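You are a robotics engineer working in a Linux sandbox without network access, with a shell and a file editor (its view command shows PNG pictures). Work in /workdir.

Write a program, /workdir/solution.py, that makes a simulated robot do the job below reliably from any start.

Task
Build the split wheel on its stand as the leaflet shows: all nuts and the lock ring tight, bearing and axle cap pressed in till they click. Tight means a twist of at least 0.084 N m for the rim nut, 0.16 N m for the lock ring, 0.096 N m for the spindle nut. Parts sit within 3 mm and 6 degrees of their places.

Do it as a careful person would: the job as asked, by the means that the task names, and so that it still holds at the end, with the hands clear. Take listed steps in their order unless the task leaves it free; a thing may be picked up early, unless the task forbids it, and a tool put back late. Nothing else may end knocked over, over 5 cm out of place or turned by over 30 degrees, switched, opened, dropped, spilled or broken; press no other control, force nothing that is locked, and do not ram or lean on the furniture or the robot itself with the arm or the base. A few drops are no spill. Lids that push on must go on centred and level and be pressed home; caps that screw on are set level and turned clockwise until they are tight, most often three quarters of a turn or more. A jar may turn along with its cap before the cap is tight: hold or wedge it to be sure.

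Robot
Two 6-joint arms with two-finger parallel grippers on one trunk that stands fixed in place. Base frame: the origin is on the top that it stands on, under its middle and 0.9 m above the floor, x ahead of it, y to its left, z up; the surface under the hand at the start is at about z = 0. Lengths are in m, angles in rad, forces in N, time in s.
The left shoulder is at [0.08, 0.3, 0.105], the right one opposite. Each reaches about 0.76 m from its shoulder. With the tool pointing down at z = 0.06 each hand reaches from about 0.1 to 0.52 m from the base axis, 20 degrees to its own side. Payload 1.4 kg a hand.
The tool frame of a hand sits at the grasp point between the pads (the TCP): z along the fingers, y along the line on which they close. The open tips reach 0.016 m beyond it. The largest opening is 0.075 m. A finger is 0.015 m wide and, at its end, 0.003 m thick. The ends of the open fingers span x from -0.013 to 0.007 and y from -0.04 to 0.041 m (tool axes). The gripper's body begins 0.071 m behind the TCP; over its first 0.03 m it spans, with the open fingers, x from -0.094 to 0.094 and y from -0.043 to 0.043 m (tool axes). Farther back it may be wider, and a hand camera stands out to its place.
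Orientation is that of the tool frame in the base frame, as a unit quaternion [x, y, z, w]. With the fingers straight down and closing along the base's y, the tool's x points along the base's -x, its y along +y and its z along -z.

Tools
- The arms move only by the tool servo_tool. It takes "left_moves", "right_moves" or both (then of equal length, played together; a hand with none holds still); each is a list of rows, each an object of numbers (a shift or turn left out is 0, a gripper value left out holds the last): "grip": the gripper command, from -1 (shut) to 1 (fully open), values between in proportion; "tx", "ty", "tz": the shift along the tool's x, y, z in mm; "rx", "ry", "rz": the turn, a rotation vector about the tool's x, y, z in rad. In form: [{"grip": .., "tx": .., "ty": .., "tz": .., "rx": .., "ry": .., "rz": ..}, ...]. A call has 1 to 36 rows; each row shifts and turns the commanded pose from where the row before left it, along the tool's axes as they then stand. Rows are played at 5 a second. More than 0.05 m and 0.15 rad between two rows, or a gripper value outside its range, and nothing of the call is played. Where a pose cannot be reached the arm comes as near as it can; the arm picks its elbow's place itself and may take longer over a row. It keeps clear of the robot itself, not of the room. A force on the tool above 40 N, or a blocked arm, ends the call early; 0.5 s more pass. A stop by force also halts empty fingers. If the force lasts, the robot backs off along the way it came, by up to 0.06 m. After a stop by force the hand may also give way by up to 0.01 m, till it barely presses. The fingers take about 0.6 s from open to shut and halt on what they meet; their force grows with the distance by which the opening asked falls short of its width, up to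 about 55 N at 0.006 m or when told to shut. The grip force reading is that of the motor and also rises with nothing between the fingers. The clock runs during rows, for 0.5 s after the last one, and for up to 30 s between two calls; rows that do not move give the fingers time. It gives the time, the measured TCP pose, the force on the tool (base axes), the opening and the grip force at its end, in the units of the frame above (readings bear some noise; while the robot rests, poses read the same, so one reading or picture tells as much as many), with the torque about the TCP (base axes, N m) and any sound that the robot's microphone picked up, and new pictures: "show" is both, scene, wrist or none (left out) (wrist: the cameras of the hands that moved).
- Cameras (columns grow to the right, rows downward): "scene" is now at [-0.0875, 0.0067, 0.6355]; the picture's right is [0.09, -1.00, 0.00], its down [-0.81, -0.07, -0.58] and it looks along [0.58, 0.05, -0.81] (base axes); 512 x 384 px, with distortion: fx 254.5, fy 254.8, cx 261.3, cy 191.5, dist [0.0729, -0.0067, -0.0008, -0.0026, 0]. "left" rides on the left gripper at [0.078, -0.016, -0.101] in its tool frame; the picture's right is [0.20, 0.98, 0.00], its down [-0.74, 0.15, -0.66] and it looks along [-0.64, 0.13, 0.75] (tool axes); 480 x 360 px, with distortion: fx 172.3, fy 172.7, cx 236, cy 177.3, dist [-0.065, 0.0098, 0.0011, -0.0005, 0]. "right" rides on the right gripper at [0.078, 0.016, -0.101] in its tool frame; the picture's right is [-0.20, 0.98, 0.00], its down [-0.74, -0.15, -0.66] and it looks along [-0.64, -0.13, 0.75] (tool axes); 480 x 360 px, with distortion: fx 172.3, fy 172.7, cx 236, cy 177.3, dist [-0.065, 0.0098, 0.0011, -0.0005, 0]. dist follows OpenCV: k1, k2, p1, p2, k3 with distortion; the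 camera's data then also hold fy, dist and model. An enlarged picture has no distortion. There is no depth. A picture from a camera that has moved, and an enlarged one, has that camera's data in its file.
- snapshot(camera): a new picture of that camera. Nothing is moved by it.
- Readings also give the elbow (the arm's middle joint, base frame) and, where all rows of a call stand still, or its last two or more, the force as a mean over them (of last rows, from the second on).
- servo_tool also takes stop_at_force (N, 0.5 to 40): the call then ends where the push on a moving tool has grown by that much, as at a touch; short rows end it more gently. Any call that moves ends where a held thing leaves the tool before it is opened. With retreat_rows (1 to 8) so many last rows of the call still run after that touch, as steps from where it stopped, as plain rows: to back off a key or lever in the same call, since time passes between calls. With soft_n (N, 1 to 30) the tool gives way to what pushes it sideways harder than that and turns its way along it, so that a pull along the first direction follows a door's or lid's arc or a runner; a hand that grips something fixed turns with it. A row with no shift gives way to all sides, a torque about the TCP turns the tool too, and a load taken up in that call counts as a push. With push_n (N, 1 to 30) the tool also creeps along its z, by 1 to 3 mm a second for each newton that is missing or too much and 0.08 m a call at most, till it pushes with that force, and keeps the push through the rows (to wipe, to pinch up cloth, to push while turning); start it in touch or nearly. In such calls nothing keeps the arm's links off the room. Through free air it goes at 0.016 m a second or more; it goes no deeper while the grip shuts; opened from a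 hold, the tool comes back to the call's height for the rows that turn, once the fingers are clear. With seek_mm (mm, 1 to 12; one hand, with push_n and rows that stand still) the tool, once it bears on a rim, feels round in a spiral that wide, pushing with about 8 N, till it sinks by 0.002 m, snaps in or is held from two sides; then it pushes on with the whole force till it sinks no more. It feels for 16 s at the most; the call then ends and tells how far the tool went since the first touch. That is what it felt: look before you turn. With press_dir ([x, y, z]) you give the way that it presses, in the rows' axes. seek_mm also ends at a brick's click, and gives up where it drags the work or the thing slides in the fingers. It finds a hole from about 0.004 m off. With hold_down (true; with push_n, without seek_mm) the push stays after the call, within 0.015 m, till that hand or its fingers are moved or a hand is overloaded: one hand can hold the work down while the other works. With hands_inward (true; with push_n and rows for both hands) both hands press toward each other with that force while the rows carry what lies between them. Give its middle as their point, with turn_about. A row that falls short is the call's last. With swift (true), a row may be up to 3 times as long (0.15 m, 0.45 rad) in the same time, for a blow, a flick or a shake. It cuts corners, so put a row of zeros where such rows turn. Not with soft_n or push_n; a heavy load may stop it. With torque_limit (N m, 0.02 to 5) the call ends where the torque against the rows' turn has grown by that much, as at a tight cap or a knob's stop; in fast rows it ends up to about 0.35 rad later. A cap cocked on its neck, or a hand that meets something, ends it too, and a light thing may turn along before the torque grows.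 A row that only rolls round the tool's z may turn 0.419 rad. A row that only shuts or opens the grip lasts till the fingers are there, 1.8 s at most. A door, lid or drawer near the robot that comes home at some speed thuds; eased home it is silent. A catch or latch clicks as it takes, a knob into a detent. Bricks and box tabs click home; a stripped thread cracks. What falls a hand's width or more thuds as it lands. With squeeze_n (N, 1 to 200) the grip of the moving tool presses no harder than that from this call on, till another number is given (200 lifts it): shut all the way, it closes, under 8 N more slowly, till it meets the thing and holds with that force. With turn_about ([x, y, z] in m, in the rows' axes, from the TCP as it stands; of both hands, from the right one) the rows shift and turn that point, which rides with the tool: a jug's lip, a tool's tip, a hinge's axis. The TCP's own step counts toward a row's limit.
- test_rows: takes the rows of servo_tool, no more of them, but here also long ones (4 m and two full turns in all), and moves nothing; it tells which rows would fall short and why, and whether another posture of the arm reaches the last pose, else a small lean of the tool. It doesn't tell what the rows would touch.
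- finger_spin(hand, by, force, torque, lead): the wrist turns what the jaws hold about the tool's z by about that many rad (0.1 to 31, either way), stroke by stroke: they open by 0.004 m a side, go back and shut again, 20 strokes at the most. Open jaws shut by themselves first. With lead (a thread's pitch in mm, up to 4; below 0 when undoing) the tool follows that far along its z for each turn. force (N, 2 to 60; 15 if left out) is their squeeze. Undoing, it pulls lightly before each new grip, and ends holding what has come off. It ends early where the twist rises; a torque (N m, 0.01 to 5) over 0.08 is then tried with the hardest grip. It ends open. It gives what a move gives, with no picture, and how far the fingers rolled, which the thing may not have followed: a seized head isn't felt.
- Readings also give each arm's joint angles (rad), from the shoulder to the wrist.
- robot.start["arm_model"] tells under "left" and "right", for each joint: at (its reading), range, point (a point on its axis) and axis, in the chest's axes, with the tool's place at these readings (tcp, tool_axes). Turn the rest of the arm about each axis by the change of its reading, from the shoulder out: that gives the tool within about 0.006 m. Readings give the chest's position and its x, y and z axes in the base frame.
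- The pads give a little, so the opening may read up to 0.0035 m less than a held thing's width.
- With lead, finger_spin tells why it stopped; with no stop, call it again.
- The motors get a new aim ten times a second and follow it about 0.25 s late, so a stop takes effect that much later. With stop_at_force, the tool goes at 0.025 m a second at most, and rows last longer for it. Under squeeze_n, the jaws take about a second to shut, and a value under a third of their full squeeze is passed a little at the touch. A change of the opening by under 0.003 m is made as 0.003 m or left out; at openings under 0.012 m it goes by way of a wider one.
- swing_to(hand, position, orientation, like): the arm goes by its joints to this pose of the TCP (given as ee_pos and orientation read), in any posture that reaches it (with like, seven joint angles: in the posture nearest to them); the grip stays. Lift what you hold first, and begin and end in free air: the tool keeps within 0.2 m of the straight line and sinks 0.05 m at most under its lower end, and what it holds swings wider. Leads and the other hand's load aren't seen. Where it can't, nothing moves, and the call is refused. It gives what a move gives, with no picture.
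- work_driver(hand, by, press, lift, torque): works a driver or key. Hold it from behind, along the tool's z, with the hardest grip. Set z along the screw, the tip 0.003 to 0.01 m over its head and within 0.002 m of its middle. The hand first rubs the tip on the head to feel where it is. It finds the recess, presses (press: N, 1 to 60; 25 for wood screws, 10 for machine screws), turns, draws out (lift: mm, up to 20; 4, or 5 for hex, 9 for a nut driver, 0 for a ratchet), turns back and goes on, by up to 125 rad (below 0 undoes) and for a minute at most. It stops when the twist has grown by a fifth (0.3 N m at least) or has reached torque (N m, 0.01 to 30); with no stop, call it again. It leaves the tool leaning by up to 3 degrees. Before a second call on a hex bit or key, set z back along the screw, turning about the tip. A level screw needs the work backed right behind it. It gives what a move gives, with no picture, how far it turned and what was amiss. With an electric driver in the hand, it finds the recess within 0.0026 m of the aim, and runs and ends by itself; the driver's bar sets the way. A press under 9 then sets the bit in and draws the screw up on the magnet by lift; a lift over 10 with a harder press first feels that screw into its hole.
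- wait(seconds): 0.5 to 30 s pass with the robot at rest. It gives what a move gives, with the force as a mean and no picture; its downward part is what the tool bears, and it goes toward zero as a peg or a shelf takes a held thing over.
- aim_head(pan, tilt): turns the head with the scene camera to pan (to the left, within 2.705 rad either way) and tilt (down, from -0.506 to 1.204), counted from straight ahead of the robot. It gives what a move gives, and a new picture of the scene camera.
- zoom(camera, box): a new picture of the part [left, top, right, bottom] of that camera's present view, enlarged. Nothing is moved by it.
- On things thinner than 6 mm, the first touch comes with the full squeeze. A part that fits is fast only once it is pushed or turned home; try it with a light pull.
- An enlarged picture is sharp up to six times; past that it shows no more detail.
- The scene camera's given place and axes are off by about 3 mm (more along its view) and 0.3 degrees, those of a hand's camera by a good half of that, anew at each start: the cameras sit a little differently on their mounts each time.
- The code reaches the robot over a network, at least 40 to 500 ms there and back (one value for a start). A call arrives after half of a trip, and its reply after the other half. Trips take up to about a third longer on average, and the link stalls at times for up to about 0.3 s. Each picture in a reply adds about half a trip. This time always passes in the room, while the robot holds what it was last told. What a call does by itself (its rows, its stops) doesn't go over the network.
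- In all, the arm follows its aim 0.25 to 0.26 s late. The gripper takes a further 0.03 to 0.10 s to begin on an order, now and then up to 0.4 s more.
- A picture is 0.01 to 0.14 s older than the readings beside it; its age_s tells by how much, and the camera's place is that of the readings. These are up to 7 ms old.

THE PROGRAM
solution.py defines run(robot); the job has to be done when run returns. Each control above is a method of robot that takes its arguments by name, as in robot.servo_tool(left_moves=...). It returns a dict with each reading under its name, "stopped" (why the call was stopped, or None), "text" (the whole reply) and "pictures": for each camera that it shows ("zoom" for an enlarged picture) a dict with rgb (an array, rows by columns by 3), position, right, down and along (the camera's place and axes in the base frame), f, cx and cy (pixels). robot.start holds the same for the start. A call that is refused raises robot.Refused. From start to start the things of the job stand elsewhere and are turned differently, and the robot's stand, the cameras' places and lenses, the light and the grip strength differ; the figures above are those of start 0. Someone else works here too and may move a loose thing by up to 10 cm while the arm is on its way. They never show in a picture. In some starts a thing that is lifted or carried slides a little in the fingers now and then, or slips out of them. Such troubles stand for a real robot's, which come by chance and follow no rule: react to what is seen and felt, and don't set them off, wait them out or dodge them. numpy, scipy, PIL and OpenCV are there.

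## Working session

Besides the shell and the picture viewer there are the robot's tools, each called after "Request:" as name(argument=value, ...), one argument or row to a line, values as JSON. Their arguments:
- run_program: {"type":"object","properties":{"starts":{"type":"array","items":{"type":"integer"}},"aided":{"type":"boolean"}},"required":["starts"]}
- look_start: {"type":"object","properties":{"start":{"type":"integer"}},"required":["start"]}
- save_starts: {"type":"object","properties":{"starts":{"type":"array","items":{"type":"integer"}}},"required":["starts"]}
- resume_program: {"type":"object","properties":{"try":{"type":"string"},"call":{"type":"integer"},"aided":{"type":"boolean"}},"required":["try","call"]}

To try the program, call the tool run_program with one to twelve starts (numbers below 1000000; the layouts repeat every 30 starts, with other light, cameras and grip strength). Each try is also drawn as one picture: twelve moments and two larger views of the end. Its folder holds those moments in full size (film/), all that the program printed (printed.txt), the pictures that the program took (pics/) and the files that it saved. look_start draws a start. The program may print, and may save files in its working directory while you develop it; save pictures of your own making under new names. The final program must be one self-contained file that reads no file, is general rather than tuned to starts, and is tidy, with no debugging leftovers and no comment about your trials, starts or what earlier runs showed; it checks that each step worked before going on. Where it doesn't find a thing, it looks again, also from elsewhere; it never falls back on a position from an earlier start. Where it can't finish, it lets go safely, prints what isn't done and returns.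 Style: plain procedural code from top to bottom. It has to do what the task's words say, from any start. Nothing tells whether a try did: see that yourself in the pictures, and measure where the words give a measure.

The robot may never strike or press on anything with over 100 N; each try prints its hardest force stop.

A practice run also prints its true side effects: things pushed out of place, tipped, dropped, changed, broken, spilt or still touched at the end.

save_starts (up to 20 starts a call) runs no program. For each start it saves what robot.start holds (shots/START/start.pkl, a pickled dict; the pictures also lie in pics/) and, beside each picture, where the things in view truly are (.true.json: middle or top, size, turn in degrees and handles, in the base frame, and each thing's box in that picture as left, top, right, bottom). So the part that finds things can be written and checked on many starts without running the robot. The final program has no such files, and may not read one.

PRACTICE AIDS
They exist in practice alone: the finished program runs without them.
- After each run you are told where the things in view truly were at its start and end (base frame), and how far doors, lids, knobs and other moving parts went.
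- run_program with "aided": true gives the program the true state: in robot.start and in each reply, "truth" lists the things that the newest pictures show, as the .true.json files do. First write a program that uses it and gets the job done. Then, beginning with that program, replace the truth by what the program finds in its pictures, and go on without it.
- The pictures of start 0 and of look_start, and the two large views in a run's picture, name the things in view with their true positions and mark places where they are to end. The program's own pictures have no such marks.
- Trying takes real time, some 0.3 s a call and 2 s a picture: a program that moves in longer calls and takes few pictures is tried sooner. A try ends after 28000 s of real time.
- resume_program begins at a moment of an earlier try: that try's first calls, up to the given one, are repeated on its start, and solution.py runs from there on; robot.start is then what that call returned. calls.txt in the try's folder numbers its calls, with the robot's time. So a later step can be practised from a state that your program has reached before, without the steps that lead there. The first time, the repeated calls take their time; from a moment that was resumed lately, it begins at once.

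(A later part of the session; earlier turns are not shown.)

```bash
cd /workdir && cat src/f_survey.py
```

```text
# ---------------------------------------------------------------- finding things

def overview(tiles, eye):
    """The tiles joined into one view, as if the scene camera looked straight down, at about 0.6 mm a pixel."""
    camera = pose(eye, (np.pi, 0, 0)) @ about_z(np.pi / 2)
    f, size = eye[2] / (0.6 * MM), (1900, 900)
    centre = np.array([0.57 - eye[1], 0.62 - eye[0]]) / (0.6 * MM)
    total, weight = np.zeros((3,) + size[::-1], np.float32), np.full(size[::-1], 1e-9, np.float32)
    for tile in tiles:
        feather = np.float32(np.outer(*(np.hanning(n) for n in tile["rgb"].shape[:2]))) ** 2
        warp = (np.array([[f, 0, centre[0]], [0, f, centre[1]], [0, 0, 1]])
                @ (inverse(camera) @ camera_pose(tile))[:3, :3]
                @ inverse(np.array([[tile["f"], 0, tile["cx"]], [0, tile["f"], tile["cy"]], [0, 0, 1]])))
        share = cv2.warpPerspective(feather, warp, size)
        for plane, colour in zip(total, cv2.split(tile["rgb"])):
            plane += share * cv2.warpPerspective(colour, warp, size, None, cv2.INTER_CUBIC, cv2.BORDER_REPLICATE)
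        weight += share
    total = cv2.merge([cv2.convertScaleAbs(plane / weight) for plane in total])
    return view_of(dict(rgb=total, f=f, cx=centre[0], cy=centre[1]), camera)


def scene_view(world, pan):
    """Parks both hands and surveys all that they can reach."""
    for arm in world.arms:
        park(world, arm)
    lens = ask(world, "aim_head", pan=pan, tilt=1.0)["pictures"]["scene"]
    square = grid_of([-0.105, 0.105], [-0.105, 0.105])
    boxes = [zoom_box(lens, camera_pose(lens), middle + square, 86)
             for middle in grid_of([0.2, 0.4], np.linspace(-0.4, 0.4, 5))]
    view = overview([ask(world, "zoom", camera="scene", box=box)["pictures"]["zoom"] for box in boxes], lens["position"])
    view.pose = world.scene_error @ view.pose
    view.viewer, view.gain = viewer_at(view.pose, spread()), world.scene_gain
    return view


def line_points(a, b):
    return np.linspace(a, b, 42)[1:-1], np.tile(unit(b - a), (40, 1))


def blueness_of(view):
    """The view with only the blue of the board left in it, which shadows don't change."""
    blueness = view.rgb[..., 2] / (view.rgb[..., 0] + np.float32(5))
    blueness = 900 * (np.clip(blueness / np.median(blueness[blueness > 0.5]), 1, 1.25) - 1)
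    blue = view_of(dict(rgb=np.uint8(blueness), f=view.f, cx=view.centre[0], cy=view.centre[1]), view.pose)
    blue.rgb, blue.tones = view.rgb, blue.tones[..., None]
    return blue


def find_board(world, view):
    """Finds the kit's board by its four sides, and corrects the view so that the board lies level on the table.

    Returns whether it was found.
    """
    corners = np.array([(1, 1, 1), (-1, 1, 1), (-1, -1, 1), (1, -1, 1)]) * BOARD_SIZE / 2
    board = fit_of("board", None, spread(6, 8, 0.3, 1))
    board.points, board.tangents = map(np.vstack, zip(*map(line_points, corners, np.roll(corners, 1, 0))))
    middles, best = grid_of(np.arange(0.18, 0.45, 0.004), np.arange(-0.18, 0.18, 0.004)), -1.0
    top, maps = BOARD_SIZE[2] * UP, blurred_edges(view, 3.5)
    shifts = np.float32(project(view, middles + top) - project(view, top[None]))
    for yaw in np.arange(-20, 20.1, 0.8) * DEG:
        board.pose = pose(top / 2, yaw * UP)
        pixels, normals = (np.float32(a[::2]).reshape(4, -1, 2) for a in edge_pixels(view, *edges_in_place([board])))
        scores = np.sqrt(edge_support(maps, pixels + shifts[:, None, None], normals)).sum(1)
        if scores.max() > best:
            best, board.expected = scores.max(), pose(middles[np.argmax(scores)]) @ board.pose
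    board.pose = board.expected
    refine(blueness_of(view), view.viewer, [board], (24, 18, 12, 8, 5, 3))
    refine(view, view.viewer, [board], (2, 2))
    if board.match < 0.4:
        return False
    world.board = Thing(pose=pose(np.r_[board.pose[:2, 3], top[2] / 2], heading(board.pose) * UP), size=BOARD_SIZE)
    correction = world.board.pose @ inverse(board.pose)
    view.pose = view.viewer.pose = correction @ view.pose
    world.scene_error = correction @ world.scene_error
    return True


def find_leaflet(world, view):
    """Boxes that the arms keep out of: the leaflet, which leans back behind the board, and the room beyond it."""
    foot = world.board.pose @ pose((BOARD_SIZE[0] / 2 + 5 * MM, 0, -BOARD_SIZE[2] / 2), (0, LEAFLET_LEAN, 0))
    sides = [line_points(np.array([0, y, 0.01]), np.array([0, y, 0.09])) for y in (-LEAFLET_SIZE[1] / 2, LEAFLET_SIZE[1] / 2)]
    points, tangents = map(np.array, zip(*sides))
    places = grid_of([0.0], np.arange(-0.3, 0.3, 0.002))
    edges = edge_pixels(view, carried(foot, points + places[:, None, None]), tangents @ foot[:3, :3].T)
    scores = edge_support(blurred_edges(view, 3), *edges).min(1)
    middle, width = (places[np.argmax(scores)], LEAFLET_SIZE[1] + 0.02) if scores.max() > 0.15 else (0.0, 1.0)
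    return [Thing(pose=foot @ pose(middle + LEAFLET_SIZE[2] / 2 * UP), size=np.array([0.01, width, LEAFLET_SIZE[2]])),
            Thing(pose=foot @ pose((0.1, 0, 0.15)), size=np.array([0.1, 1.0, 0.4]))]


def colour_gain(world, view, otherwise):
    """The factors that give the board its known colour in this view, if enough of it shows."""
    spots = (grid_of(*[np.linspace(-0.46, 0.46, n) for n in (15, 50)]) + UP / 2) * BOARD_SIZE
    spots = carried(world.board.pose, spots)
    spots = spots[in_view(view, spots)]
    spots = spots[~hidden(spots, view.viewer, solids_of(standing(world)))]
    samples = np.float32(view.rgb[pixel_index(project(view, spots), view.rgb.shape[:2])])
    samples = samples[samples[:, 2] > samples[:, 0] * 1.1]
    return np.float32(BOARD_COLOUR / (np.median(samples, 0) + 1)) if len(samples) > 25 else otherwise


def likeness(view, kind):
    """For each pixel, from 0 to 1, how like the part's colour it is."""
    own, strips = np.float32(SHAPES[kind]["colour"]) + 6, []
    own_hue = own / own.sum()
    for tones in np.array_split(view.tones, 8):
        rgb = (tones ** 2 - 10) * view.gain + 6
        light = rgb @ np.ones(3, np.float32)
        apart = (rgb / light[..., None] - own_hue) ** 2 @ np.ones(3, np.float32)
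        strips.append(np.exp(-apart / (0.04 + 0.45 * length(own_hue - 1 / 3)) ** 2) * (light < 2.2 * own.sum()))
    return np.vstack(strips)


def floor_for(world, kind, points):
    """What the part would lie on at the points: a small one may also have fallen on the wheel."""
    return floor_under(world, points) if radius_of(kind) < 30 * MM else np.full(len(points), BOARD_SIZE[2])


def off_board(world, points):
    """How far the points lie beside the board."""
    return length(np.maximum(np.abs(carried(inverse(world.board.pose), points)[:, :2]) - BOARD_SIZE[:2] / 2, 0))


def likely_spots(world, view, kind, colour):
    """Where the part's middle may be, going by its colour and by the circles of its upper side; the best first."""
    radius, body = radius_of(kind), body_points(kind, 16)
    step = np.clip(radius / 3, 2 * MM, 6 * MM)
    feet = grid_of(np.arange(0.08, 0.55, step), np.arange(-0.58, 0.58, step))
    feet[:, 2] = floor_for(world, kind, feet)
    feet = feet[in_view(view, feet + body.mean(0)) & (off_board(world, feet) < 0.1)]
    scores = np.mean([colour[pixel_index(project(view, feet + point), colour.shape)] for point in body], 0)
    feet, scores, spots, least = feet[scores > 0.1], scores[scores > 0.1], [], 0.0
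    if len(feet):
        points, tangents = outline(kind, 10 * UP, radius / 3)
        maps = blurred_edges(view, max(np.median(step * view.f / length(feet - view.pose[:3, 3])) / 2, 1.2))
        scores = np.sqrt(scores) * np.concatenate([edge_support(maps, *edge_pixels(view, some[:, None] + points, tangents))
                                                   for some in np.array_split(feet, len(feet) // 2000 + 1)])
        scores *= np.where(off_board(world, feet) > 0, 0.6, 1.0)
    while len(spots) < (4 if radius > 30 * MM else 20) and (scores > least).any():
        foot, score = feet[np.argmax(scores)], scores.max()
        scores[length(feet - foot) < radius] = 0
        behind_leaflet = box_distance(world.leaflet, np.linspace(foot, view.pose[:3, 3], 200)).min() < 0
        covered = behind_leaflet or hidden(foot + body, view.viewer, solids_of(standing(world))).all()
        if not covered and not is_taken(world, foot + body):
            spots.append(foot + height_of(kind) / 2 * UP)
            least = max(least, 0.3 * score)
    return spots


def is_taken(world, body):
    """Whether the points of a part's body run into the parts that are known."""
    gaps = part_distance(standing(world), body[:, None])
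    return gaps.min() < -1.5 * MM or (gaps < 0).mean() > 0.3


def resting(world, view, kind, spot, turn, rise=0.0):
    """The pose in which the part, so turned and so far over the floor, has its middle in line with the spot."""
    eye, T = view.pose[:3, 3], pose(spot) @ turn @ pose(-height_of(kind) / 2 * UP)
    floor = np.median(floor_for(world, kind, carried(T, body_points(kind, 16))))
    lift = floor + rise - carried(T, surface_points(kind))[:, 2].min()
    return pose((eye - spot) * lift / (eye[2] - spot[2])) @ T


def tumbles(kind):
    """The turns in which a small part may lie after a fall."""
    if radius_of(kind) > 30 * MM or height_of(kind) < 6 * MM:
        return []
    sided = SHAPES[kind].get("sided", False)
    on_side = pose(turn=(0, np.pi / 2, 0)) @ about_z(30 * DEG)
    return [about_z(k * 30 * DEG) @ on_side for k in range(12 if sided else 6)] + [pose(turn=(0, np.pi, 0))] * sided


def try_pose(world, view, colour, kind, T, doubt):
    """Fits the part to the view from a guess, and gives the fit a score of up to 1."""
    fit, others, margin = fit_of(kind, T, doubt, free=True), standing(world), 3 * np.sqrt(doubt[0, 0]) + 2 * MM
    near = box_about(T @ pose(-margin * UP), 1.1 * radius_of(kind) + margin, height_of(kind) + 2 * margin)
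    lay_on(cropped(view, near), view.viewer, [fit], others)
    body = carried(fit.pose, body_points(kind, 60))
    shown = body[in_view(view, body)]
    fit.score = 0.0
    if fit.count >= 20 and fit.shown > 0.3 and len(shown) and not is_taken(world, body):
        fit.score = fit.match * min(0.3 + 1.6 * colour[pixel_index(project(view, shown), colour.shape)].mean(), 1)
    return fit


def shoulder_for(kind):
    """How high the part's peg holds it."""
    return height_of(SHAPES[kind]["peg"]) - 3 * MM


def settle(world, view, colour, kind, T):
    """The pose of a part that was seen about T: on a peg if a pin shows in its hole. A new peg is noted."""
    peg_kind, middle = SHAPES[kind]["peg"], carried(T, height_of(kind) / 2 * UP[None])
    if floor_under(world, middle)[0] != BOARD_SIZE[2] or lean(T) > 10 * DEG:
        return T
    pin = pixel_index(project(view, middle[0] + height_of(kind) / 2 * UP), colour.shape)
    rise = shoulder_for(kind) * (likeness(view, peg_kind)[pin] > 0.4)
    T = try_pose(world, view, colour, kind, resting(world, view, kind, middle[0], np.eye(4), rise), spread(1)).pose
    if rise:
        world.parts.append(Thing(kind=peg_kind, pose=raised(T, -rise), state="fixed", doubt=spread(0.5, 0.1)))
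    return T


def find_part(world, view, part, nests=()):
    """Searches the view for a lost part: in the poses given as nests, standing anywhere, or fallen over.

    Returns whether it was found.
    """
    kind, turn, pegged = part.kind, period_of(part.kind) / DEG / 4, "peg" in SHAPES[part.kind]
    colour, size = likeness(view, kind), max(radius_of(kind), height_of(kind)) / MM
    spots, upright = likely_spots(world, view, kind, colour), spread(np.clip(size / 8, 1.2, 3), 0.02, 0, turn)
    guesses = [(T, spread(1, 1.5, 0, turn), 0) for T in nests]
    guesses += [(resting(world, view, kind, spot, np.eye(4), rise), upright, 0)
                for spot in spots for rise in ([shoulder_for(kind), 0] if pegged else [0])]
    guesses += [(T, spread(1.5, 3, 6, turn), 0.08) for T in nests]
    guesses += [(resting(world, view, kind, spot, tumble), spread(size / 4, 0.3, 0, 10), 0.1)
                for spot in spots[:4] for tumble in tumbles(kind)]
    best, score = None, 0.55
    for T, doubt, handicap in guesses:
        if score < 0.8 - handicap:
            fit = try_pose(world, view, colour, kind, T, doubt)
            fit.score -= handicap + 0.1 * (off_board(world, fit.pose[None, :3, 3])[0] > 0)
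            best, score = (fit, fit.score) if fit.score > score else (best, score)
    if best:
        part.pose = settle(world, view, colour, kind, best.pose) if pegged else best.pose
        part.state, part.doubt = ("fixed", spread()) if part is world.hub else ("loose", spread(0.4, 0.1, 0, 1))
    return best is not None


def survey(world):
    """Maps the board, the leaflet and the kit, looking again while something is missing."""
    for pan in (0, 0.25, -0.25):
        view = scene_view(world, pan)
        if find_board(world, view):
            view.gain = world.scene_gain = colour_gain(world, view, world.scene_gain)
            world.leaflet, beyond = find_leaflet(world, view)
            world.boxes = [world.board, world.leaflet, beyond]
            missing = [part for part in world.parts if part.state == "lost"]
            if all([find_part(world, view, part) for part in missing]):
                return
    if world.hub.state == "lost":
        raise Setback("the kit's board with the hub is not in sight")
```

```bash
cd /workdir && cat devtail.py && echo ------- && cat mock.py && echo ------ && cat exp3.py && echo ----- && cat dv.py && cat mk.sh
```

```text
# ================================================================ dev only
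import pickle, time, traceback, builtins
np.set_printoptions(precision=2, suppress=True, linewidth=250, formatter={'float':lambda v:'%.2f'%v if abs(v)<0.995 else '%.1f'%v})
STARTS={254.5:0,219.5:1,217.9:2,213.0:3,194.9:4,206.7:5,206.9:6,235.1:7,207.9:8,193.5:9,185.2:10,240.7:11,200.6:12,196.0:13,199.0:14,206.4:15,207.2:16,198.5:17,216.7:18,244.1:19}
D=Thing(calls=0,time=0.0,file=None,truth=None,depth=0,pictures=[],world=None)
def mmdeg(x): return np.r_[x[:3]*1000,np.degrees(x[3:])]
def log(*a):
    if D.file is None: D.file=open('log.txt','a')
    builtins.print('%4d %6.1f'%(D.calls,D.time)+' '*D.depth,*a,file=D.file,flush=True)
def print(*a):
    log('PRINT',*a)
    if not a[0].startswith('Fitted'): builtins.print('%d'%D.calls,*a)
class Spy:
    def __init__(s,robot): s._r=robot; s.start=robot.start; s.Refused=robot.Refused
    def __getattr__(s,name):
        f=getattr(s._r,name)
        def call(**k):
            try: r=f(**k)
            except s.Refused as e: log('REFUSED',name,e);raise
            D.calls+=1;D.time=r.get('time',D.time)
            if name in('zoom','snapshot'):
                D.picture=list(r['pictures'].values())[0];D.pictures=D.pictures[-9:]+[D.picture];D.truth=r.get('truth');return r
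            hand='right' if 'right_moves' in k else 'left';rows=k.get(hand+'_moves',[])
            extra=[l for l in r['text'].split('\n') if not l.startswith(('left_','right_','time','chest','head','left joints','right joints')) and l.strip()]
            log('>',hand[0] if rows else name,len(rows),{a:b for a,b in k.items() if not a.endswith('moves')} or '','F',np.array(r[hand+'_wrist_force']),'Tq',np.array(r[hand+'_torque']),'w %.1f'%(r[hand+'_grip_width']*1000),'gf',r[hand+'_gripper_force'],'z %.1f'%(1000*r[hand+'_ee_pos'][2]),'q5,7',np.array(r[hand+'_joint angles'])[[4,6]],r['stopped'] or '',' | '.join(extra)[:300])
            return r
        return call
def frozen(world):
    r=world.robot;world.robot=None;lens=[a.lens for a in world.arms]
    for a in world.arms: a.lens=None
    b=pickle.dumps(world);world.robot=r
    for a,l in zip(world.arms,lens): a.lens=l
    return b
def short(x):
    if isinstance(x,Thing): return getattr(x,'kind',None) or getattr(x,'name',None) or ('plan %s cost %.1f'%(x.arm.name,x.cost)+' pitch %.0f'%(lean(x.grasp@pose(turn=(0,np.pi,0)))/DEG)+' feels'*bool(x.feels) if hasattr(x,'grasp') else 'strokes %s'%np.degrees([x.pitch,x.first,x.last]) if hasattr(x,'first') else '')
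    if isinstance(x,np.ndarray): return '%s yaw %.0f'%(x[:3,3]*1000,heading(x)/DEG) if x.shape==(4,4) else str(mmdeg(x)) if x.shape==(6,) else str(x*1000) if x.shape==(3,) else ''
    if isinstance(x,float): return '%.4g'%x
    return '' if callable(x) or isinstance(x,list) else str(x)
def traced(name,after=None,enter=True):
    f=globals()[name]
    def g(*a,**k):
        text=' '.join(filter(None,map(short,a)))+(' %s'%k if k else '');t=time.process_time()
        if enter: log(name.upper(),text)
        D.depth+=1
        try: r=f(*a,**k)
        finally: D.depth-=1
        t=time.process_time()-t
        if after or not enter: log('='+name,'' if enter else text,'->',short(r),after(*a) if after else '','%.1fs'%t if t>1 and not enter else '')
        return r
    globals()[name]=g
def truth_of(kind,near=None):
    T=D.truth
    if not T: return ''
    things=T['things'] if isinstance(T,dict) and 'things' in T else T
    found=[t for t in things if kind in t['name']]
    if near is not None: found=sorted(found,key=lambda t:length(np.array(t['centre'])-near[:3,3]))[:1]
    return 'TRUTH '+' '.join('%s t%s y%s'%(np.array(t['centre'])*1000,t.get('tilt'),t.get('yaw')) for t in found)
def lagging(world,arm,target,*a): return 'miss %s lag %s'%(mmdeg(difference(target,tool_pose(arm))),mmdeg(difference(arm.aim,arm.reading))[:3])
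def held_off(world,arm,place,*a): return 'off %s %s'%(mmdeg(difference(held_pose(arm),held_target(arm,place,0))),truth_of(place.kind,held_pose(arm)))
def part_off(world,arm,part,place): return 'off %s %s'%(mmdeg(difference(part.pose,place.pose)),truth_of(part.kind,part.pose))
for n in('move','travel'): traced(n,lagging,False)
for n in('line_up','sink_to'): traced(n,held_off)
for n in('screw_down','press_home'): traced(n,part_off)
for n in('take','let_go','set_down','deliver','feel_round','tighten','back_off','shift','locate','call_up','park','look_from_afar','home_in','withdraw'): traced(n)
for n in('plan_carry','plan_lift','plan_goal','plan_rest','plan_strokes','plan_press','calibrate_mount','find_board'): traced(n,None,False)
traced('swing',lambda w,arm,*a:'yaw %.1f lag %s'%(heading(tool_pose(arm))/DEG,mmdeg(difference(arm.aim,arm.reading))),False)
_match_view,_follow_grip,_look,_find_part,_scene_view=match_view,follow_grip,look,find_part,scene_view
def match_view(world,arm,view,part,doubt,slack):
    f=_match_view(world,arm,view,part,doubt,slack);D.fits=list(f.fits)
    D.note+=' m=%.2f n=%d dtool %s'%(f.match,f.count,mmdeg(difference(f.tool.pose,tool_pose(arm))))
    if part: g=f.fits[-1];D.note+=' | %s m=%.2f n=%d d %s %s'%(g.kind,g.match,g.count,mmdeg(difference(g.pose,part.pose)),truth_of(g.kind,g.pose))
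    D.drawn=[(project(view,carried(g.pose,g.points)),(255,0,255)) for g in f.fits];return f
def follow_grip(world,arm,view):
    before=held_pose(arm);g=_follow_grip(world,arm,view)
    D.note+=' | held m=%.2f n=%d d %s%s'%(g.match,g.count,mmdeg(difference(g.pose,before)),' MOVED'*g.moved)
    D.drawn.append((project(view,carried(g.pose,g.points)),(0,255,0)));return g
def save_picture(view,name,text):
    im=view.rgb.clip(0,255).astype(np.uint8)
    for uv,c in D.drawn:
        uv=np.rint(uv).astype(int).clip(0,np.array(im.shape[1::-1])-1);im[uv[:,1],uv[:,0]]=c
    cv2.putText(im,text,(3,14),0,0.45,(255,255,0),1);cv2.imwrite(name,im[...,::-1],[1,90])
def look(world,arm,part=None,doubt=None,about=None,least=100):
    state=frozen(world);D.note='';view=_look(world,arm,part,doubt,about,least)
    pickle.dump((state,arm.name,D.picture,[k for k,p in enumerate(world.parts) if p is part],doubt),open('v%04d.pkl'%D.calls,'wb'))
    log('look'+D.note,'' if view.placed else 'UNPLACED','UNSEEN' if part and not view.seen else '');save_picture(view,'v%04d.jpg'%D.calls,str(D.calls));return view
def scene_view(world,pan):
    view=_scene_view(world,pan);pickle.dump((frozen(world),D.pictures),open('s%04d.pkl'%D.calls,'wb'));D.drawn=[];save_picture(view,'s%04d.jpg'%D.calls,'');return view
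def find_part(world,view,part,nests=()):
    t=time.process_time();ok=_find_part(world,view,part,nests)
    log('find',part.kind,ok and '%s lean %.0f %s'%(short(part.pose),lean(part.pose)/DEG,truth_of(part.kind,part.pose)),'%.1fs'%(time.process_time()-t));return ok
_persist=persist
def persist(world,step,part,place):
    log('CHECKPOINT',part.kind);open('cp%04d.pkl'%D.calls,'wb').write(frozen(world));D.world=world
    _persist(world,step,part,place)
    log('RESULT',part.kind,mmdeg(difference(part.pose,place.pose)),truth_of(part.kind,part.pose))
_run=run
def run(robot):
    D.start=STARTS.get(round(robot.start['pictures']['scene']['f'],1),-1)
    if 'prepare' in globals(): prepare(D.start)
    try: _run(Spy(robot))
    except Exception:
        log('CRASH',traceback.format_exc());builtins.print(traceback.format_exc()[-400:])
    builtins.print('end',D.calls,D.time)
-------
"""offline smoke test: ideal arm, logged survey, no hand vision. usage: mock.py START [code]"""
import sys,os,pickle,time
import numpy as np
src=open('/workdir/solution.py').read()
G={'__name__':'sol'};exec(compile(src,'/workdir/solution.py','exec'),G);globals().update({k:v for k,v in G.items() if not k.startswith('__') and k!='print'})
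S=int(sys.argv[1]);os.makedirs('/tmp/mock%d'%S,exist_ok=True);os.chdir('/tmp/mock%d'%S);open('log.txt','w').close()
start=pickle.load(open('/workdir/shots/%d/start.pkl'%S,'rb'))
lens,tiles,_=pickle.load(open('/workdir/runs/010_start%d/survey.pkl'%(S%12),'rb'))
M=Thing(near=None,turned=0.0,world=None)
class Robot:
    Refused=RuntimeError
    def __init__(s):
        s.start=start;s.arms={n:make_arm(start,n) for n in('left','right')};s.t=0;s.state=dict(start)
    def reply(s,text='',stopped=None,**k): return dict(s.state,time=s.t,stopped=stopped,text=text,**k)
    def servo_tool(s,**k):
        text='';stopped=None
        for n,a in s.arms.items():
            rows=k.get(n+'_moves')
            if not rows: continue
            assert 1<=len(rows)<=36
            twist=0
            for r in rows:
                t=np.array([r.get(x,0) for x in('tx','ty','tz')])*MM;w=np.array([r.get(x,0) for x in('rx','ry','rz')]);m=3 if k.get('swift') else 1
                assert np.linalg.norm(t)<=0.05*m and np.linalg.norm(w)<=0.15*m,(t,w)
                a.aim=a.aim@pose(t,w)
                if 'grip' in r: a.width=(r['grip']+1)/2*OPENING
                if a.width==0 and M.near and M.near.state=='placed' and 'nut' in M.near.kind+'nut'*('lock' in M.near.kind):
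                    M.near.mock=getattr(M.near,'mock',0)+w[2]
                    if M.near.mock>22: twist=(M.near.mock-22)*2
                    if 'torque_limit' in k and twist>k['torque_limit']: stopped='torque';break
            q,room=joints_for(a,a.aim)
            if room[0]<-0.005: G['log']('MOCK out of reach',room,a.aim[:3,3])
            s.t+=0.8+0.2*len(rows);q7=np.zeros(7);q7[JOINTS]=q[0]
            w=a.width
            if w==0 and M.near: w=(GRASPS[M.near.kind]['across']-1.5)*MM
            if M.near and M.near.state=='placed' and M.near.kind in('hub bearing','axle cap') and a.aim[2,3]<M.near.pose[2,3]+5*MM: text='heard: snap'
            s.state.update({n+'_ee_pos':a.aim[:3,3].tolist(),n+'_orientation':Rotation.from_matrix(a.aim[:3,:3]).as_quat().tolist(),n+'_joint angles':q7.tolist(),n+'_grip_width':w,n+'_torque':[0,0,twist]})
        return s.reply(text,stopped)
    def aim_head(s,**k): s.tiles=iter(tiles*2);return s.reply(pictures=dict(scene=lens))
    def wait(s,**k): return s.reply()
    def zoom(s,**k): s.t+=.3;return dict(pictures={'zoom':next(s.tiles)},text='')
def look(world,arm,part=None,doubt=None,about=None,least=100):
    if part: M.near=part
    world.robot._r.t+=0.8;G['D'].calls+=1
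    tool=viewer_at(modelled_tool(arm),tool_doubt(arm,arm.q),arm);tool.left=spread(.3,.5,.1,.1);learn_tool(arm,tool,0)
    return Thing(seen=bool(part),placed=True)
G['look']=look;G['colour_gain']=lambda w,v,o,f=colour_gain:f(w,v,o) if hasattr(v,'rgb') else o;G['calibrate_mount']=lambda w,a:True
if len(sys.argv)>2: exec(sys.argv[2],G)
t=time.time();r=Robot();G['run'](r);print('sim time',r.t,'cpu',time.time()-t)
------


# ---- batch A: partial jobs
_deliver=deliver
def deliver(world,arm,place):
    if 'nut' not in place.kind: return _deliver(world,arm,place)
    travel(world,arm,raised(plan_goal(world,arm,place),place.rise)@inverse(arm.grip))
    line_up(world,arm,place,place.gates[0]+3.5*MM,0.7*MM)
    sink_to(world,arm,place,place.gates[0]-7*MM,3.7*MM)
    h=(held_pose(arm)-place.pose)[2,3]
    if h>place.gates[0]-0.7*MM:
        move(world,arm,held_target(arm,place,place.gates[0]+9*MM)@inverse(arm.grip));raise Setback('dev: on top')
    if h<place.gates[0]-3.7*MM: sink_to(world,arm,place,1*MM,12*MM)
    place.rest=(held_pose(arm)-place.pose)[2,3];log('REST',place.rest*1000)
    swing(world,arm,raised(tool_pose(arm),-1.5*MM),place,-place.first_turn,0.14,torque_limit=place.twist)
    log(held_off(world,arm,place))
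    let_go(world,arm,'placed',held_target(arm,place,place.rest))
def fumble(world,part,spot,tilt):
    plan=plan_lift(world,part);take(world,part,plan);arm=plan.arm
    if spot is None: spot=free_spots(world,part.kind)[0][0]
    rests=np.array([pose(spot+(25*MM+radius_of(part.kind)*np.sin(tilt*DEG))*UP,yaw*UP)@pose(turn=tilt*DEG*inverse(arm.grip)[:3,1]*-1) for yaw in YAWS])
    costs=pose_costs(world,arm,rests@inverse(arm.grip),10*MM,arm.width+.012,[]);log('FUMBLE',part.kind,costs.min())
    travel(world,arm,rests[np.argmin(costs)]@inverse(arm.grip))
    part.pose,part.state=held_pose(arm),'lost';arm.held=None
    play(world,arm,[arm.aim],arm.width+.012);back_off(world,arm)
def regain_step(world,part,place):
    if part.state=='held':
        set_down(world,world.arm);return getattr(part,'regained',False)
    plan=plan_carry(world,part,place) if lean(part.pose)<30*DEG else None
    take(world,part,plan) if plan else shift(world,part)
    part.regained=bool(plan);return False
JOBS={0:'R w0 n0 w1 n1!',1:'R w2 n2 w3 n3',2:'S T B G W N C',3:'T B G W N! C',4:'R D O L',5:'Y R w0 w1 w2 w3',
 6:'fn0:55 rn0 fT:40 T',7:'R fw0:10 w0 fW:10 rW',8:'fC:55 rC fG:55 rG fB:30 rB',9:'R fD:10 D fO:5 O',10:'right R D T B',11:'R gw0:5 w0 gn0:50 rn0'}
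KINDS=dict(Y='tyre',R='outer rim',w='rim washer',n='rim nut',D='disc spacer',O='brake rotor',L='lock ring',T='spacer tube',B='hub bearing',G='axle spacer',W='wide washer',N='spindle nut',S='spindle nut',C='axle cap')
def _run(robot):
    kinds=["hub"]+sorted((p.kind for p in places_on(np.eye(4))),key=list(SHAPES).index)
    world=Thing(robot=robot,arms=[make_arm(robot.start,n) for n in("left","right")],parts=[Thing(kind=k,pose=None,state="lost",searches=0) for k in kinds],boxes=[],scene_error=np.eye(4),scene_gain=1.0,clicks=0)
    world.hub,world.arm=world.parts[0],world.arms[0]
    survey(world);places=places_on(world.hub.pose);jobs=JOBS[D.start].split();mine={}
    if jobs[0]=='right': world.arms=world.arms[1:];jobs.pop(0)
    call_up(world,world.arms[0])
    for job in jobs:
        if D.time>LIMIT: break
        log('JOB',job);name,_,tilt=job.rstrip('!').partition(':');mode=name[0] if name[0] in 'fgr' else '';name=name[len(mode):]
        kind=KINDS[name[0]];place=[p for p in places if p.kind==kind][int(name[1:] or 0)]
        part=mine.setdefault(name,[p for p in world.parts if p.kind==kind and p.state!='placed'][0])
        if job.endswith('!'): place.twist=0.9
        try:
            if name=='S': persist(world,clear_step,part,place)
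            elif mode in('f','g'): fumble(world,part,None if mode=='f' else world.hub.pose[:3,3]+[-.048,0,.059],float(tilt))
            else: persist(world,regain_step if mode else fit_step,part,place)
        except Setback as e:
            print('Job %s failed: %s'%(job,e))
            if world.arm.held: break
    put_away(world)
LIMIT=430
_ask=ask
class Late(Exception): pass
def ask(world,control,**k):
    if D.time>LIMIT+90: raise Late()
    return _ask(world,control,**k)
-----
import sys,glob,pickle,time,json,os
import numpy as np, cv2
from PIL import Image
np.set_printoptions(precision=2,suppress=True,linewidth=190)
_src=''.join(open(f).read() for f in sorted(glob.glob('/workdir/src/*.py')))
open('/tmp/all.py','w').write(_src)
exec(compile(_src,'/tmp/all.py','exec'),globals())
def tile(ims,cols,out='/tmp/m.png'):
    h=max(i.shape[0] for i in ims);w=max(i.shape[1] for i in ims)
    M=np.zeros((h*((len(ims)+cols-1)//cols),w*cols,3),np.uint8)
    for k,i in enumerate(ims): M[k//cols*h:k//cols*h+i.shape[0],k%cols*w:k%cols*w+i.shape[1]]=i
    Image.fromarray(M).save(out)
TRUE=[('hub',.314,.092,.009),('tyre',.324,.294,.009),('disc spacer',.244,-.01,.009),('lock ring',.244,-.08,.009),('hub bearing',.308,-.022,.009),('axle spacer',.308,-.07,.009),('wide washer',.23,.176,.018),('spindle nut',.219,.114,.009),('spacer tube',.24,-.158,.009),('axle cap',.402,.186,.009),('outer rim',.352,-.178,.009),('brake rotor',.262,-.279,.019)]+[('rim washer',x,.422,.018) for x in(.272,.312,.352,.392)]+[('rim nut',x,y,.009) for x in(.36,.402) for y in(-.018,-.062)]
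def mmdeg(x): return np.r_[x[:3]*1000,np.degrees(x[3:])]
def empty_world(start=None):
    kinds=['hub']+sorted((p.kind for p in places_on(np.eye(4))),key=list(SHAPES).index)
    w=Thing(robot=None,arms=[make_arm(start,n) for n in('left','right')] if start else [],arm=None,parts=[Thing(kind=k,pose=None,state='lost',searches=0) for k in kinds],boxes=[],scene_error=np.eye(4),scene_gain=1.0,clicks=0)
    w.hub=w.parts[0];return w
def load_survey(s,run='010'):
    lens,tiles,T=pickle.load(open(f'/workdir/runs/{run}_start{s}/survey.pkl','rb'))
    v=overview(tiles,lens['position']);v.viewer=viewer_at(v.pose,spread());return v
def draw_parts(view,viewer,parts,held=None):
    im=view.rgb.clip(0,255).astype(np.uint8).copy();fits=[fit_of(p.kind,p.pose,spread()) for p in parts]
    trace_edges(view,viewer,fits,[])
    sets=[(f,(255,0,255)) for f in fits]
    if held:
        load,viewer.load=viewer.load,[];h=fit_of(held.kind,held.pose,spread());trace_edges(view,viewer,[h],fits);viewer.load=load;sets.append((h,(0,255,0)))
    for f,c in sets:
        uv=np.rint(project(view,carried(f.pose,f.points))).astype(int);im[uv[:,1],uv[:,0]]=c
    return im
LEAF=Thing(pose=pose((0.428+0.15*np.tan(12*DEG),0.029,0.15),(0,12*DEG,0)),size=np.array([0.01,0.44,0.307]))
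def old_view(s,n,run='010'):
    """an old logged hand view as (world, arm, view, wanted part) of the present code"""
    b,name,pic,wanted,gd=pickle.load(open(f'/workdir/runs/{run}_start{s}/v{n:04d}.pkl','rb'));o=pickle.loads(b)
    w=empty_world(pickle.load(open(f'/workdir/shots/{s}/start.pkl','rb')));oa=[a for a in o.arms if a.name==name][0];a=[a for a in w.arms if a.name==name][0]
    a.__dict__.update({k:v for k,v in oa.__dict__.items() if k in a.__dict__});a.anchor=a.grip
    w.parts=o.parts;w.hub=o.parts[0];w.board=Thing(pose=pose((.314,.054,.0045)),size=BOARD_SIZE);w.leaflet=LEAF;w.boxes=[w.board,LEAF];w.arm=a
    for p in w.parts: p.state={'fitted':'placed'}.get(p.state,p.state)
    w.hub.state='fixed'
    for k,*p in TRUE:
        if 'peg' in SHAPES[k]: w.parts.append(Thing(kind=SHAPES[k]['peg'],pose=pose((p[0],p[1],.009)),state='fixed',doubt=spread(0.5,0.1)))
    return w,a,view_of(pic,modelled_tool(a)@a.mount),(w.parts[wanted[0][0]] if wanted else None)
def crop_at(view,T,r,size=300,im=None):
    c=project(view,T[None,:3,3])[0];h=r*view.f/length(T[:3,3]-view.pose[:3,3]);k=size/(2*h)
    M=np.array([[k,0,size/2-k*c[0]],[0,k,size/2-k*c[1]]])
    return cv2.warpAffine((view.rgb if im is None else im).clip(0,255).astype(np.uint8),M,(size,size),flags=cv2.INTER_CUBIC),M
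def crop_fit(view,fit,r,size=300):
    im,M=crop_at(view,fit.pose,r,size)
    for u in project(view,carried(fit.pose,fit.points))@M[:,:2].T+M[:,2]: cv2.circle(im,tuple(np.rint(u).astype(int).tolist()),1,(255,0,255),-1)
    cv2.putText(im,'%.2f n%d'%(fit.match,fit.count),(3,14),0,0.5,(255,255,0),1)
    return im
def logged(run,s,n):
    b,name,pic,wanted,doubt=pickle.load(open(f'/workdir/runs/{run}_start{s}/v{n:04d}.pkl','rb'));w=pickle.loads(b);a=[a for a in w.arms if a.name==name][0]
    for x in w.arms: x.__dict__.setdefault('girth',0.0)
    return w,a,view_of(pic,modelled_tool(a)@a.mount),(w.parts[wanted[0]] if wanted else None),doubt
#!/bin/bash
# usage: mk.sh [files...]  -> solution.py = src/*.py + files
cd /workdir && cat src/*.py "$@" > solution.py && python3 -m py_compile solution.py && rm -rf __pycache__ && wc -l solution.py
```

```bash
cd /workdir && for s in 0 3 4; do echo "== $s"; grep -n "TIGHTEN" runs/011_start$s/log.txt | head; done; grep -A14 -B5 "TIGHTEN" runs/011_start4/log.txt | grep -v "look m" | cut -c1-190 | head -90
```

```text
== 0
341: 164  328.5  TIGHTEN left rim nut strokes [16.0 60.0 -120.0]
== 3
== 4
323: 145  332.9  TIGHTEN left lock ring strokes [0.00 45.0 -135.0]
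368: 167  378.2  TIGHTEN left lock ring strokes [0.00 45.0 -135.0]
 143  328.0  =swing left [312.6 85.2 116.0] yaw -135 lock ring 3.139 0.35 0.0595 -> None yaw 45.1 lag [0.48 1.1 0.68 -0.40 -0.22 0.01] 
 143  328.0  HOME_IN left lock ring (1.5, 1.5, 1.5)
 145  332.9   > l 14 {'swift': True, 'torque_limit': 0.3, 'squeeze_n': 30} F [2.2 -0.70 1.0] Tq [0.02 0.04 0.31] w 46.1 gf 25.8 z 115.9 q5,7 [1.3 -1.5]  
 145  332.9  =swing left [312.5 85.1 116.1] yaw 46 lock ring -3.155 0.35 0 {'torque_limit': 0.3, 'squeeze_n': 30} -> None yaw -131.9 lag [-3.9 -4.0 -0.28 -0.65 0.33 -3.1] 
 145  332.9  TIGHTEN left lock ring strokes [0.00 45.0 -135.0]
 146  334.2    > l 2 {'swift': False} F [-0.50 1.2 1.2] Tq [0.01 0.01 0.40] w 45.8 gf 24.9 z 115.4 q5,7 [1.3 -1.6]  
 146  334.2   =swing left [316.7 90.4 116.1] yaw -132 lock ring -0.1047 0.06 -> None yaw -135.4 lag [-1.1 -1.1 0.44 -0.74 0.17 -2.4] 
 147  335.4    > l 2 {'swift': False} F [-1.6 2.0 -0.30] Tq [0.01 -0.05 0.42] w 45.5 gf 27.1 z 114.7 q5,7 [1.3 -1.7]  
 147  335.4   =swing left [317.2 90.0 116.1] yaw -138 lock ring -0.1047 0.06 -> None yaw -140.8 lag [-2.3 -2.4 0.90 -0.71 0.42 -3.0] 
 148  337.2    > l 2 {'swift': False} F [1.2 1.3 -0.30] Tq [0.15 0.10 0.13] w 42.6 gf 28.0 z 115.7 q5,7 [1.3 -1.8]  
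 148  337.2   =swing left [317.7 89.5 116.1] yaw -144 lock ring -0.1047 0.06 -> None yaw -148.6 lag [-5.6 -3.0 -0.34 -1.3 1.3 -1.2] 
 149  339.4    > l 2 {'swift': False} F [-0.80 0.50 1.5] Tq [-0.04 -0.02 -0.05] w 7.5 gf 16.2 z 119.1 q5,7 [1.3 -1.9] stopped in row 2 (left hand): the held thing left the tool; the commande
 149  339.4   =swing left [318.1 88.9 116.1] yaw -150 lock ring -0.1047 0.06 -> stopped in row 2 (left hand): the held thing left the tool; the commanded pose is now the measured one yaw -15
 150  343.1   > l 14 {'swift': True} F [1.3 -0.50 0.20] Tq [-0.04 0.01 -0.02] w 59.2 gf 0.0 z 115.0 q5,7 [1.4 1.2]  
 150  343.1  =swing left [312.5 85.1 115.6] yaw -154 lock ring 3.362 0.35 0.0595 -> None yaw 37.9 lag [5.8 2.4 1.2 0.51 -1.4 0.46] 
 150  343.1  HOME_IN left lock ring (1.5, 1.5, 1.5)
 152  347.0    > l 9  F [-0.20 -1.6 -0.30] Tq [0.00 0.00 0.01] w 59.2 gf 0.0 z 116.6 q5,7 [1.4 1.4]  
 152  347.0   =move left [312.5 85.2 115.7] yaw 48 {'run_up': np.True_} -> None miss [-0.45 -1.2 -0.98 0.02 0.02 -0.17] lag [5.4 1.3 0.56] 
--
 165  374.7    > l 9  F [0.80 -0.30 0.60] Tq [-0.01 0.00 -0.01] w 59.2 gf 0.0 z 116.6 q5,7 [1.4 1.2]  
 165  374.7   =move left [312.7 85.5 115.4] yaw 36 {'run_up': np.True_} -> None miss [-0.34 1.6 -0.74 0.10 -0.08 -0.09] lag [-2.1 1.7 -0.56] 
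 167  378.2   > l 26 {'swift': False, 'torque_limit': 0.3, 'squeeze_n': 200} F [0.30 -0.80 -0.60] Tq [-0.05 0.04 -0.04] w 46.1 gf 57.6 z 116.8 q5,7 [1.4 1.2] stopped in row 7 (left hand): th
 167  378.2  =swing left [312.7 85.5 115.3] yaw 36 lock ring -2.987 0.14 0 {'torque_limit': 0.3, 'squeeze_n': 200} -> stopped in row 7 (left hand): the torque grew by the amount asked; the c
 167  378.2  TIGHTEN left lock ring strokes [0.00 45.0 -135.0]
 168  379.5    > l 2 {'swift': False} F [-1.6 -0.20 1.0] Tq [0.25 0.01 0.38] w 46.1 gf 58.4 z 116.9 q5,7 [1.4 1.1]  
 168  379.5   =swing left [312.6 84.8 115.8] yaw 35 lock ring -0.1047 0.06 -> None yaw 30.7 lag [0.01 0.03 0.11 0.05 -0.26 -2.2] 
 169  380.7    > l 2 {'swift': False} F [-0.60 1.4 -0.60] Tq [0.10 0.05 0.76] w 46.1 gf 57.3 z 117.0 q5,7 [1.4 1.1]  
 169  380.7   =swing left [312.6 84.8 115.8] yaw 29 lock ring -0.1047 0.06 -> None yaw 27.9 lag [-0.75 -0.08 0.20 0.08 -0.18 -5.4] 
 170  382.4   > l 4  F [0.80 0.00 -0.10] Tq [-0.01 0.00 0.01] w 59.2 gf 0.1 z 116.9 q5,7 [1.4 1.1]  
 170  382.4  =move left [313.1 85.2 115.7] yaw 28 {'opening': 0.059500000000000004} -> None miss [0.09 0.99 0.08 -0.03 0.11 0.58] lag [0.09 0.93 0.09] 
 170  382.4  WITHDRAW left
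 171  384.4    > l 5  F [0.70 0.00 -0.40] Tq [-0.02 0.02 -0.01] w 59.2 gf 0.0 z 130.7 q5,7 [1.4 1.1]  
 171  384.4   =move left [313.0 84.2 131.6] yaw 27 -> None miss [0.92 0.09 2.2 0.01 -0.01 0.01] lag [1.0 1.0 2.3] 
 172  384.4 =screw_down  -> None off [0.01 0.04 0.75 0.44 -0.14 -13.0] TRUTH [314.0 92.0 100.0] t0 y-37.0 
 172  384.4 RESULT lock ring [0.01 0.04 0.75 0.44 -0.14 -13.0] TRUTH [314.0 92.0 100.0] t0 y-37.0
 172  384.4 PARK left
 173  392.4   > l 25  F [-0.30 -1.8 -0.10] Tq [-0.06 0.00 0.00] w 75.1 gf 0.1 z 164.7 q5,7 [1.4 0.06]  
```

```bash
cd /workdir && sed -n 325,356p runs/011_start0/log.txt | grep -v "look m" | cut -c1-230; for s in 1 2; do echo == $s; grep -A8 -B3 "TIGHTEN" runs/011_start$s/log.txt | grep -v "look m" | cut -c1-230 | head -40; done
```

```text
 156  309.1  =swing left [346.1 127.1 92.3] yaw 61 rim nut -3.167 0.35 0 {'torque_limit': 0.18, 'squeeze_n': 30} -> None yaw -120.1 lag [-0.42 -1.6 -0.37 -0.19 0.23 0.20] 
 157  312.4   > l 13 {'swift': True} F [1.2 -1.6 -0.20] Tq [0.05 0.00 -0.03] w 25.4 gf 0.0 z 93.2 q5,7 [1.2 1.6]  
 157  312.4  =swing left [349.6 133.4 91.7] yaw -120 rim nut 3.148 0.35 0.025 -> None yaw 60.2 lag [-0.49 -1.6 -0.62 -0.02 -0.02 0.08] 
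 157  312.4  HOME_IN left rim nut (1.5, 1.5, 1.5)
 159  319.3   > l 27 {'swift': False, 'torque_limit': 0.18, 'squeeze_n': 30} F [-1.1 -1.0 0.10] Tq [0.01 0.02 0.04] w 13.3 gf 27.0 z 92.9 q5,7 [1.2 -1.6]  
 159  319.3  =swing left [346.3 127.0 91.7] yaw 61 rim nut -3.159 0.14 0 {'torque_limit': 0.18, 'squeeze_n': 30} -> None yaw -119.7 lag [-0.66 -2.0 -1.1 -0.22 0.30 -0.28] 
 160  322.8   > l 14 {'swift': True} F [-1.6 0.80 -0.30] Tq [0.00 0.03 -0.02] w 25.4 gf 0.0 z 92.0 q5,7 [1.2 1.6]  
 160  322.8  =swing left [349.9 133.2 91.1] yaw -120 rim nut 3.157 0.35 0.025 -> None yaw 61.2 lag [0.34 -1.2 -0.10 -0.05 -0.06 0.12] 
 160  322.8  HOME_IN left rim nut (1.5, 1.5, 1.5)
 162  326.0    > l 10  F [1.1 0.50 -0.30] Tq [0.00 -0.05 0.01] w 25.4 gf 0.1 z 94.0 q5,7 [1.1 1.4]  
 162  326.0   =move left [346.1 127.3 91.0] yaw 47 {'run_up': np.True_} -> None miss [-0.32 0.49 -1.2 -0.14 0.21 -0.02] lag [-0.02 -0.72 -1.3] 
 164  328.5   > l 25 {'swift': False, 'torque_limit': 0.18, 'squeeze_n': 30} F [0.00 0.70 0.10] Tq [0.04 -0.04 0.05] w 12.1 gf 29.4 z 93.3 q5,7 [1.1 1.3] stopped in row 6 (left hand): the torque grew by the amount asked; the comma
 164  328.5  =swing left [345.9 127.5 91.1] yaw 45 rim nut -2.882 0.14 0 {'torque_limit': 0.18, 'squeeze_n': 30} -> stopped in row 6 (left hand): the torque grew by the amount asked; the commanded pose is now the measured one yaw 
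 164  328.5  TIGHTEN left rim nut strokes [16.0 60.0 -120.0]
 165  329.5    > l 2 {'swift': False} F [0.30 -1.5 0.70] Tq [-0.03 -0.03 0.25] w 12.5 gf 31.5 z 93.5 q5,7 [1.1 1.2]  
 165  329.5   =swing left [346.3 127.1 91.4] yaw 43 rim nut -0.1047 0.06 -> None yaw 38.3 lag [-0.26 0.49 -0.09 -0.20 0.05 -1.3] 
 166  330.5    > l 2 {'swift': False} F [0.30 -0.90 -0.80] Tq [-0.11 -0.05 0.19] w 13.3 gf 33.4 z 93.4 q5,7 [1.1 1.1]  
 166  330.5   =swing left [346.0 127.3 91.4] yaw 37 rim nut -0.1047 0.06 -> None yaw 32.6 lag [-0.90 -0.26 0.12 -0.34 0.29 -1.7] 
 167  332.1    > l 2 {'swift': False} F [0.60 -0.50 0.30] Tq [-0.03 0.02 0.19] w 13.7 gf 29.4 z 93.5 q5,7 [1.0 0.99]  
 167  332.1   =swing left [345.6 127.5 91.4] yaw 31 rim nut -0.1047 0.06 -> None yaw 26.2 lag [-1.3 0.12 0.12 -0.40 0.19 -1.2] 
 168  333.2    > l 2 {'swift': False} F [-1.4 0.00 -0.40] Tq [0.07 -0.02 0.24] w 13.7 gf 31.0 z 93.7 q5,7 [1.0 0.88]  
 168  333.2   =swing left [345.3 127.8 91.4] yaw 25 rim nut -0.1047 0.06 -> None yaw 20.3 lag [-1.8 -0.47 0.02 -0.31 0.33 -1.3] 
 169  334.2    > l 2 {'swift': False} F [1.4 -1.3 0.20] Tq [0.06 0.01 0.15] w 14.0 gf 31.8 z 93.9 q5,7 [0.99 0.77]  
 169  334.2   =swing left [345.1 128.1 91.4] yaw 19 rim nut -0.1047 0.06 -> None yaw 13.5 lag [-1.4 0.47 -0.09 -0.10 0.38 -0.58] 
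 170  335.2    > l 2 {'swift': False} F [0.00 0.60 0.00] Tq [-0.05 -0.05 0.07] w 14.0 gf 30.8 z 94.0 q5,7 [0.96 0.66]  
 170  335.2   =swing left [344.8 128.4 91.4] yaw 13 rim nut -0.1047 0.06 -> None yaw 7.4 lag [-1.7 0.13 -0.11 -0.25 0.34 -0.44] 
 171  336.3    > l 2 {'swift': False} F [0.50 -0.50 -1.6] Tq [-0.06 -0.07 0.02] w 13.7 gf 29.1 z 93.9 q5,7 [0.95 0.55]  
 171  336.3   =swing left [344.6 128.8 91.4] yaw 7 rim nut -0.1047 0.06 -> None yaw 1.3 lag [-1.4 0.31 0.06 -0.41 0.24 -0.33] 
 172  337.3    > l 2 {'swift': False} F [1.2 -1.2 -0.90] Tq [0.02 0.01 -0.04] w 13.3 gf 27.1 z 94.0 q5,7 [0.92 0.43]  
== 1
 163  334.9   > l 27 {'swift': False, 'torque_limit': 0.18, 'squeeze_n': 30} F [0.90 0.00 1.0] Tq [0.03 0.00 -0.07] w 12.2 gf 29.4 z 94.8 q5,7 [1.1 -1.3] stopped in row 25 (left hand): the torque grew by the amount asked; the comm
 163  334.9  =swing left [276.5 126.8 91.9] yaw 46 rim nut -3.154 0.14 0 {'torque_limit': 0.18, 'squeeze_n': 30} -> stopped in row 25 (left hand): the torque grew by the amount asked; the commanded pose is now the measured one yaw
 163  334.9  TIGHTEN left rim nut strokes [16.0 45.0 -135.0]
 164  336.0    > l 2 {'swift': False} F [-1.0 -0.40 0.70] Tq [-0.01 -0.05 0.17] w 12.2 gf 30.3 z 94.1 q5,7 [1.1 -1.4]  
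 164  336.0   =swing left [281.0 133.1 91.4] yaw -112 rim nut -0.1047 0.06 -> None yaw -116.4 lag [-0.31 -0.59 0.51 0.15 -0.18 -1.5] 
 165  337.1    > l 2 {'swift': False} F [0.50 -1.6 -0.10] Tq [0.08 0.01 0.27] w 12.5 gf 30.9 z 94.3 q5,7 [1.1 -1.5]  
 165  337.1   =swing left [281.4 132.9 91.4] yaw -118 rim nut -0.1047 0.06 -> None yaw -121.5 lag [-0.40 -1.2 0.12 0.38 -0.39 -2.4] 
 166  338.1    > l 2 {'swift': False} F [-1.9 -0.20 0.20] Tq [0.02 -0.03 0.36] w 12.7 gf 32.2 z 94.0 q5,7 [1.1 -1.6]  
 166  338.1   =swing left [281.7 132.7 91.4] yaw -124 rim nut -0.1047 0.06 -> None yaw -127.6 lag [-0.24 -1.4 0.23 0.19 -0.49 -2.3] 
 167  339.4   > l 3  F [-0.10 -0.10 -0.60] Tq [-0.03 0.00 0.01] w 24.6 gf 0.0 z 93.5 q5,7 [1.2 -1.6]  
 167  339.4  =move left [282.2 133.6 91.2] yaw -128 {'opening': 0.025} -> None miss [-0.12 -0.90 0.44 -0.34 -0.17 -0.21] lag [-0.11 -0.93 0.52] 
== 2
 217  458.8   > l 13 {'swift': True, 'torque_limit': 0.21, 'squeeze_n': 30} F [2.4 -1.6 1.3] Tq [-0.01 -0.01 0.03] w 16.4 gf 22.4 z 140.7 q5,7 [1.4 1.3] stopped in row 6 (left hand): the torque grew by the amount asked; the comman
 217  458.8  =swing left [317.4 91.5 139.2] yaw 44 spindle nut -3.128 0.35 0 {'torque_limit': 0.21, 'squeeze_n': 30} -> stopped in row 6 (left hand): the torque grew by the amount asked; the commanded pose is now the measured one 
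 217  458.8  TIGHTEN left spindle nut strokes [0.00 45.0 -135.0]
 218  459.9    > l 2 {'swift': False} F [-0.60 0.80 0.00] Tq [0.03 0.04 0.40] w 16.6 gf 31.7 z 140.6 q5,7 [1.4 1.2]  
 218  459.9   =swing left [318.4 92.3 141.1] yaw 43 spindle nut -0.1047 0.06 -> None yaw 38.5 lag [0.14 0.37 0.25 -0.19 -0.22 -1.9] 
 219  461.3   > l 3  F [-0.20 0.60 0.50] Tq [0.03 0.04 -0.01] w 28.7 gf 0.0 z 140.2 q5,7 [1.4 1.2]  
 219  461.3  =move left [318.3 91.8 140.9] yaw 38 {'opening': 0.029} -> None miss [0.48 0.10 0.43 0.13 -0.06 0.84] lag [0.52 0.08 0.41] 
 219  461.3  WITHDRAW left
 220  463.4    > l 6  F [-0.60 -0.30 0.00] Tq [-0.01 0.01 0.00] w 28.7 gf 0.0 z 161.9 q5,7 [1.5 1.2]  
 220  463.4   =move left [317.8 91.7 164.5] yaw 38 -> None miss [-0.07 -0.28 2.1 0.61 0.70 -0.20] lag [0.17 0.06 2.5] 
--
 238  494.6   > l 13 {'swift': True, 'torque_limit': 0.21, 'squeeze_n': 30} F [-1.1 -1.1 -0.20] Tq [-0.03 -0.02 0.02] w 16.4 gf 22.3 z 139.7 q5,7 [1.4 1.3] stopped in row 6 (left hand): the torque grew by the amount asked; the com
 238  494.6  =swing left [317.4 91.5 139.2] yaw 44 spindle nut -3.131 0.35 0 {'torque_limit': 0.21, 'squeeze_n': 30} -> stopped in row 6 (left hand): the torque grew by the amount asked; the commanded pose is now the measured one 
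 238  494.6  TIGHTEN left spindle nut strokes [0.00 45.0 -135.0]
 239  495.8    > l 2 {'swift': False} F [-0.70 -1.2 0.10] Tq [0.02 0.00 0.32] w 16.6 gf 30.5 z 139.8 q5,7 [1.5 1.2]  
 239  495.8   =swing left [317.2 91.1 139.6] yaw 43 spindle nut -0.1047 0.06 -> None yaw 39.2 lag [-0.39 -0.69 0.05 -0.25 -0.02 -2.3] 
 240  497.4    > l 2 {'swift': False} F [0.00 -0.40 -0.10] Tq [-0.03 -0.03 0.37] w 17.5 gf 30.1 z 140.0 q5,7 [1.5 1.1]  
 240  497.4   =swing left [317.1 91.1 139.6] yaw 37 spindle nut -0.1047 0.06 -> None yaw 32.7 lag [-1.2 -0.54 0.01 -0.36 0.11 -1.8] 
 241  498.8   > l 3  F [1.2 -0.70 0.50] Tq [0.03 0.00 0.03] w 29.5 gf 0.0 z 140.0 q5,7 [1.5 1.1]  
 241  498.8  =move left [318.2 91.8 139.7] yaw 33 {'opening': 0.029} -> None miss [-0.31 0.35 0.02 -0.15 0.07 0.72] lag [-0.31 0.31 0.01] 
 241  498.8  WITHDRAW left
 242  500.9    > l 6  F [0.60 0.40 0.70] Tq [-0.02 0.00 -0.02] w 29.5 gf 0.1 z 162.4 q5,7 [1.5 1.1]  
```

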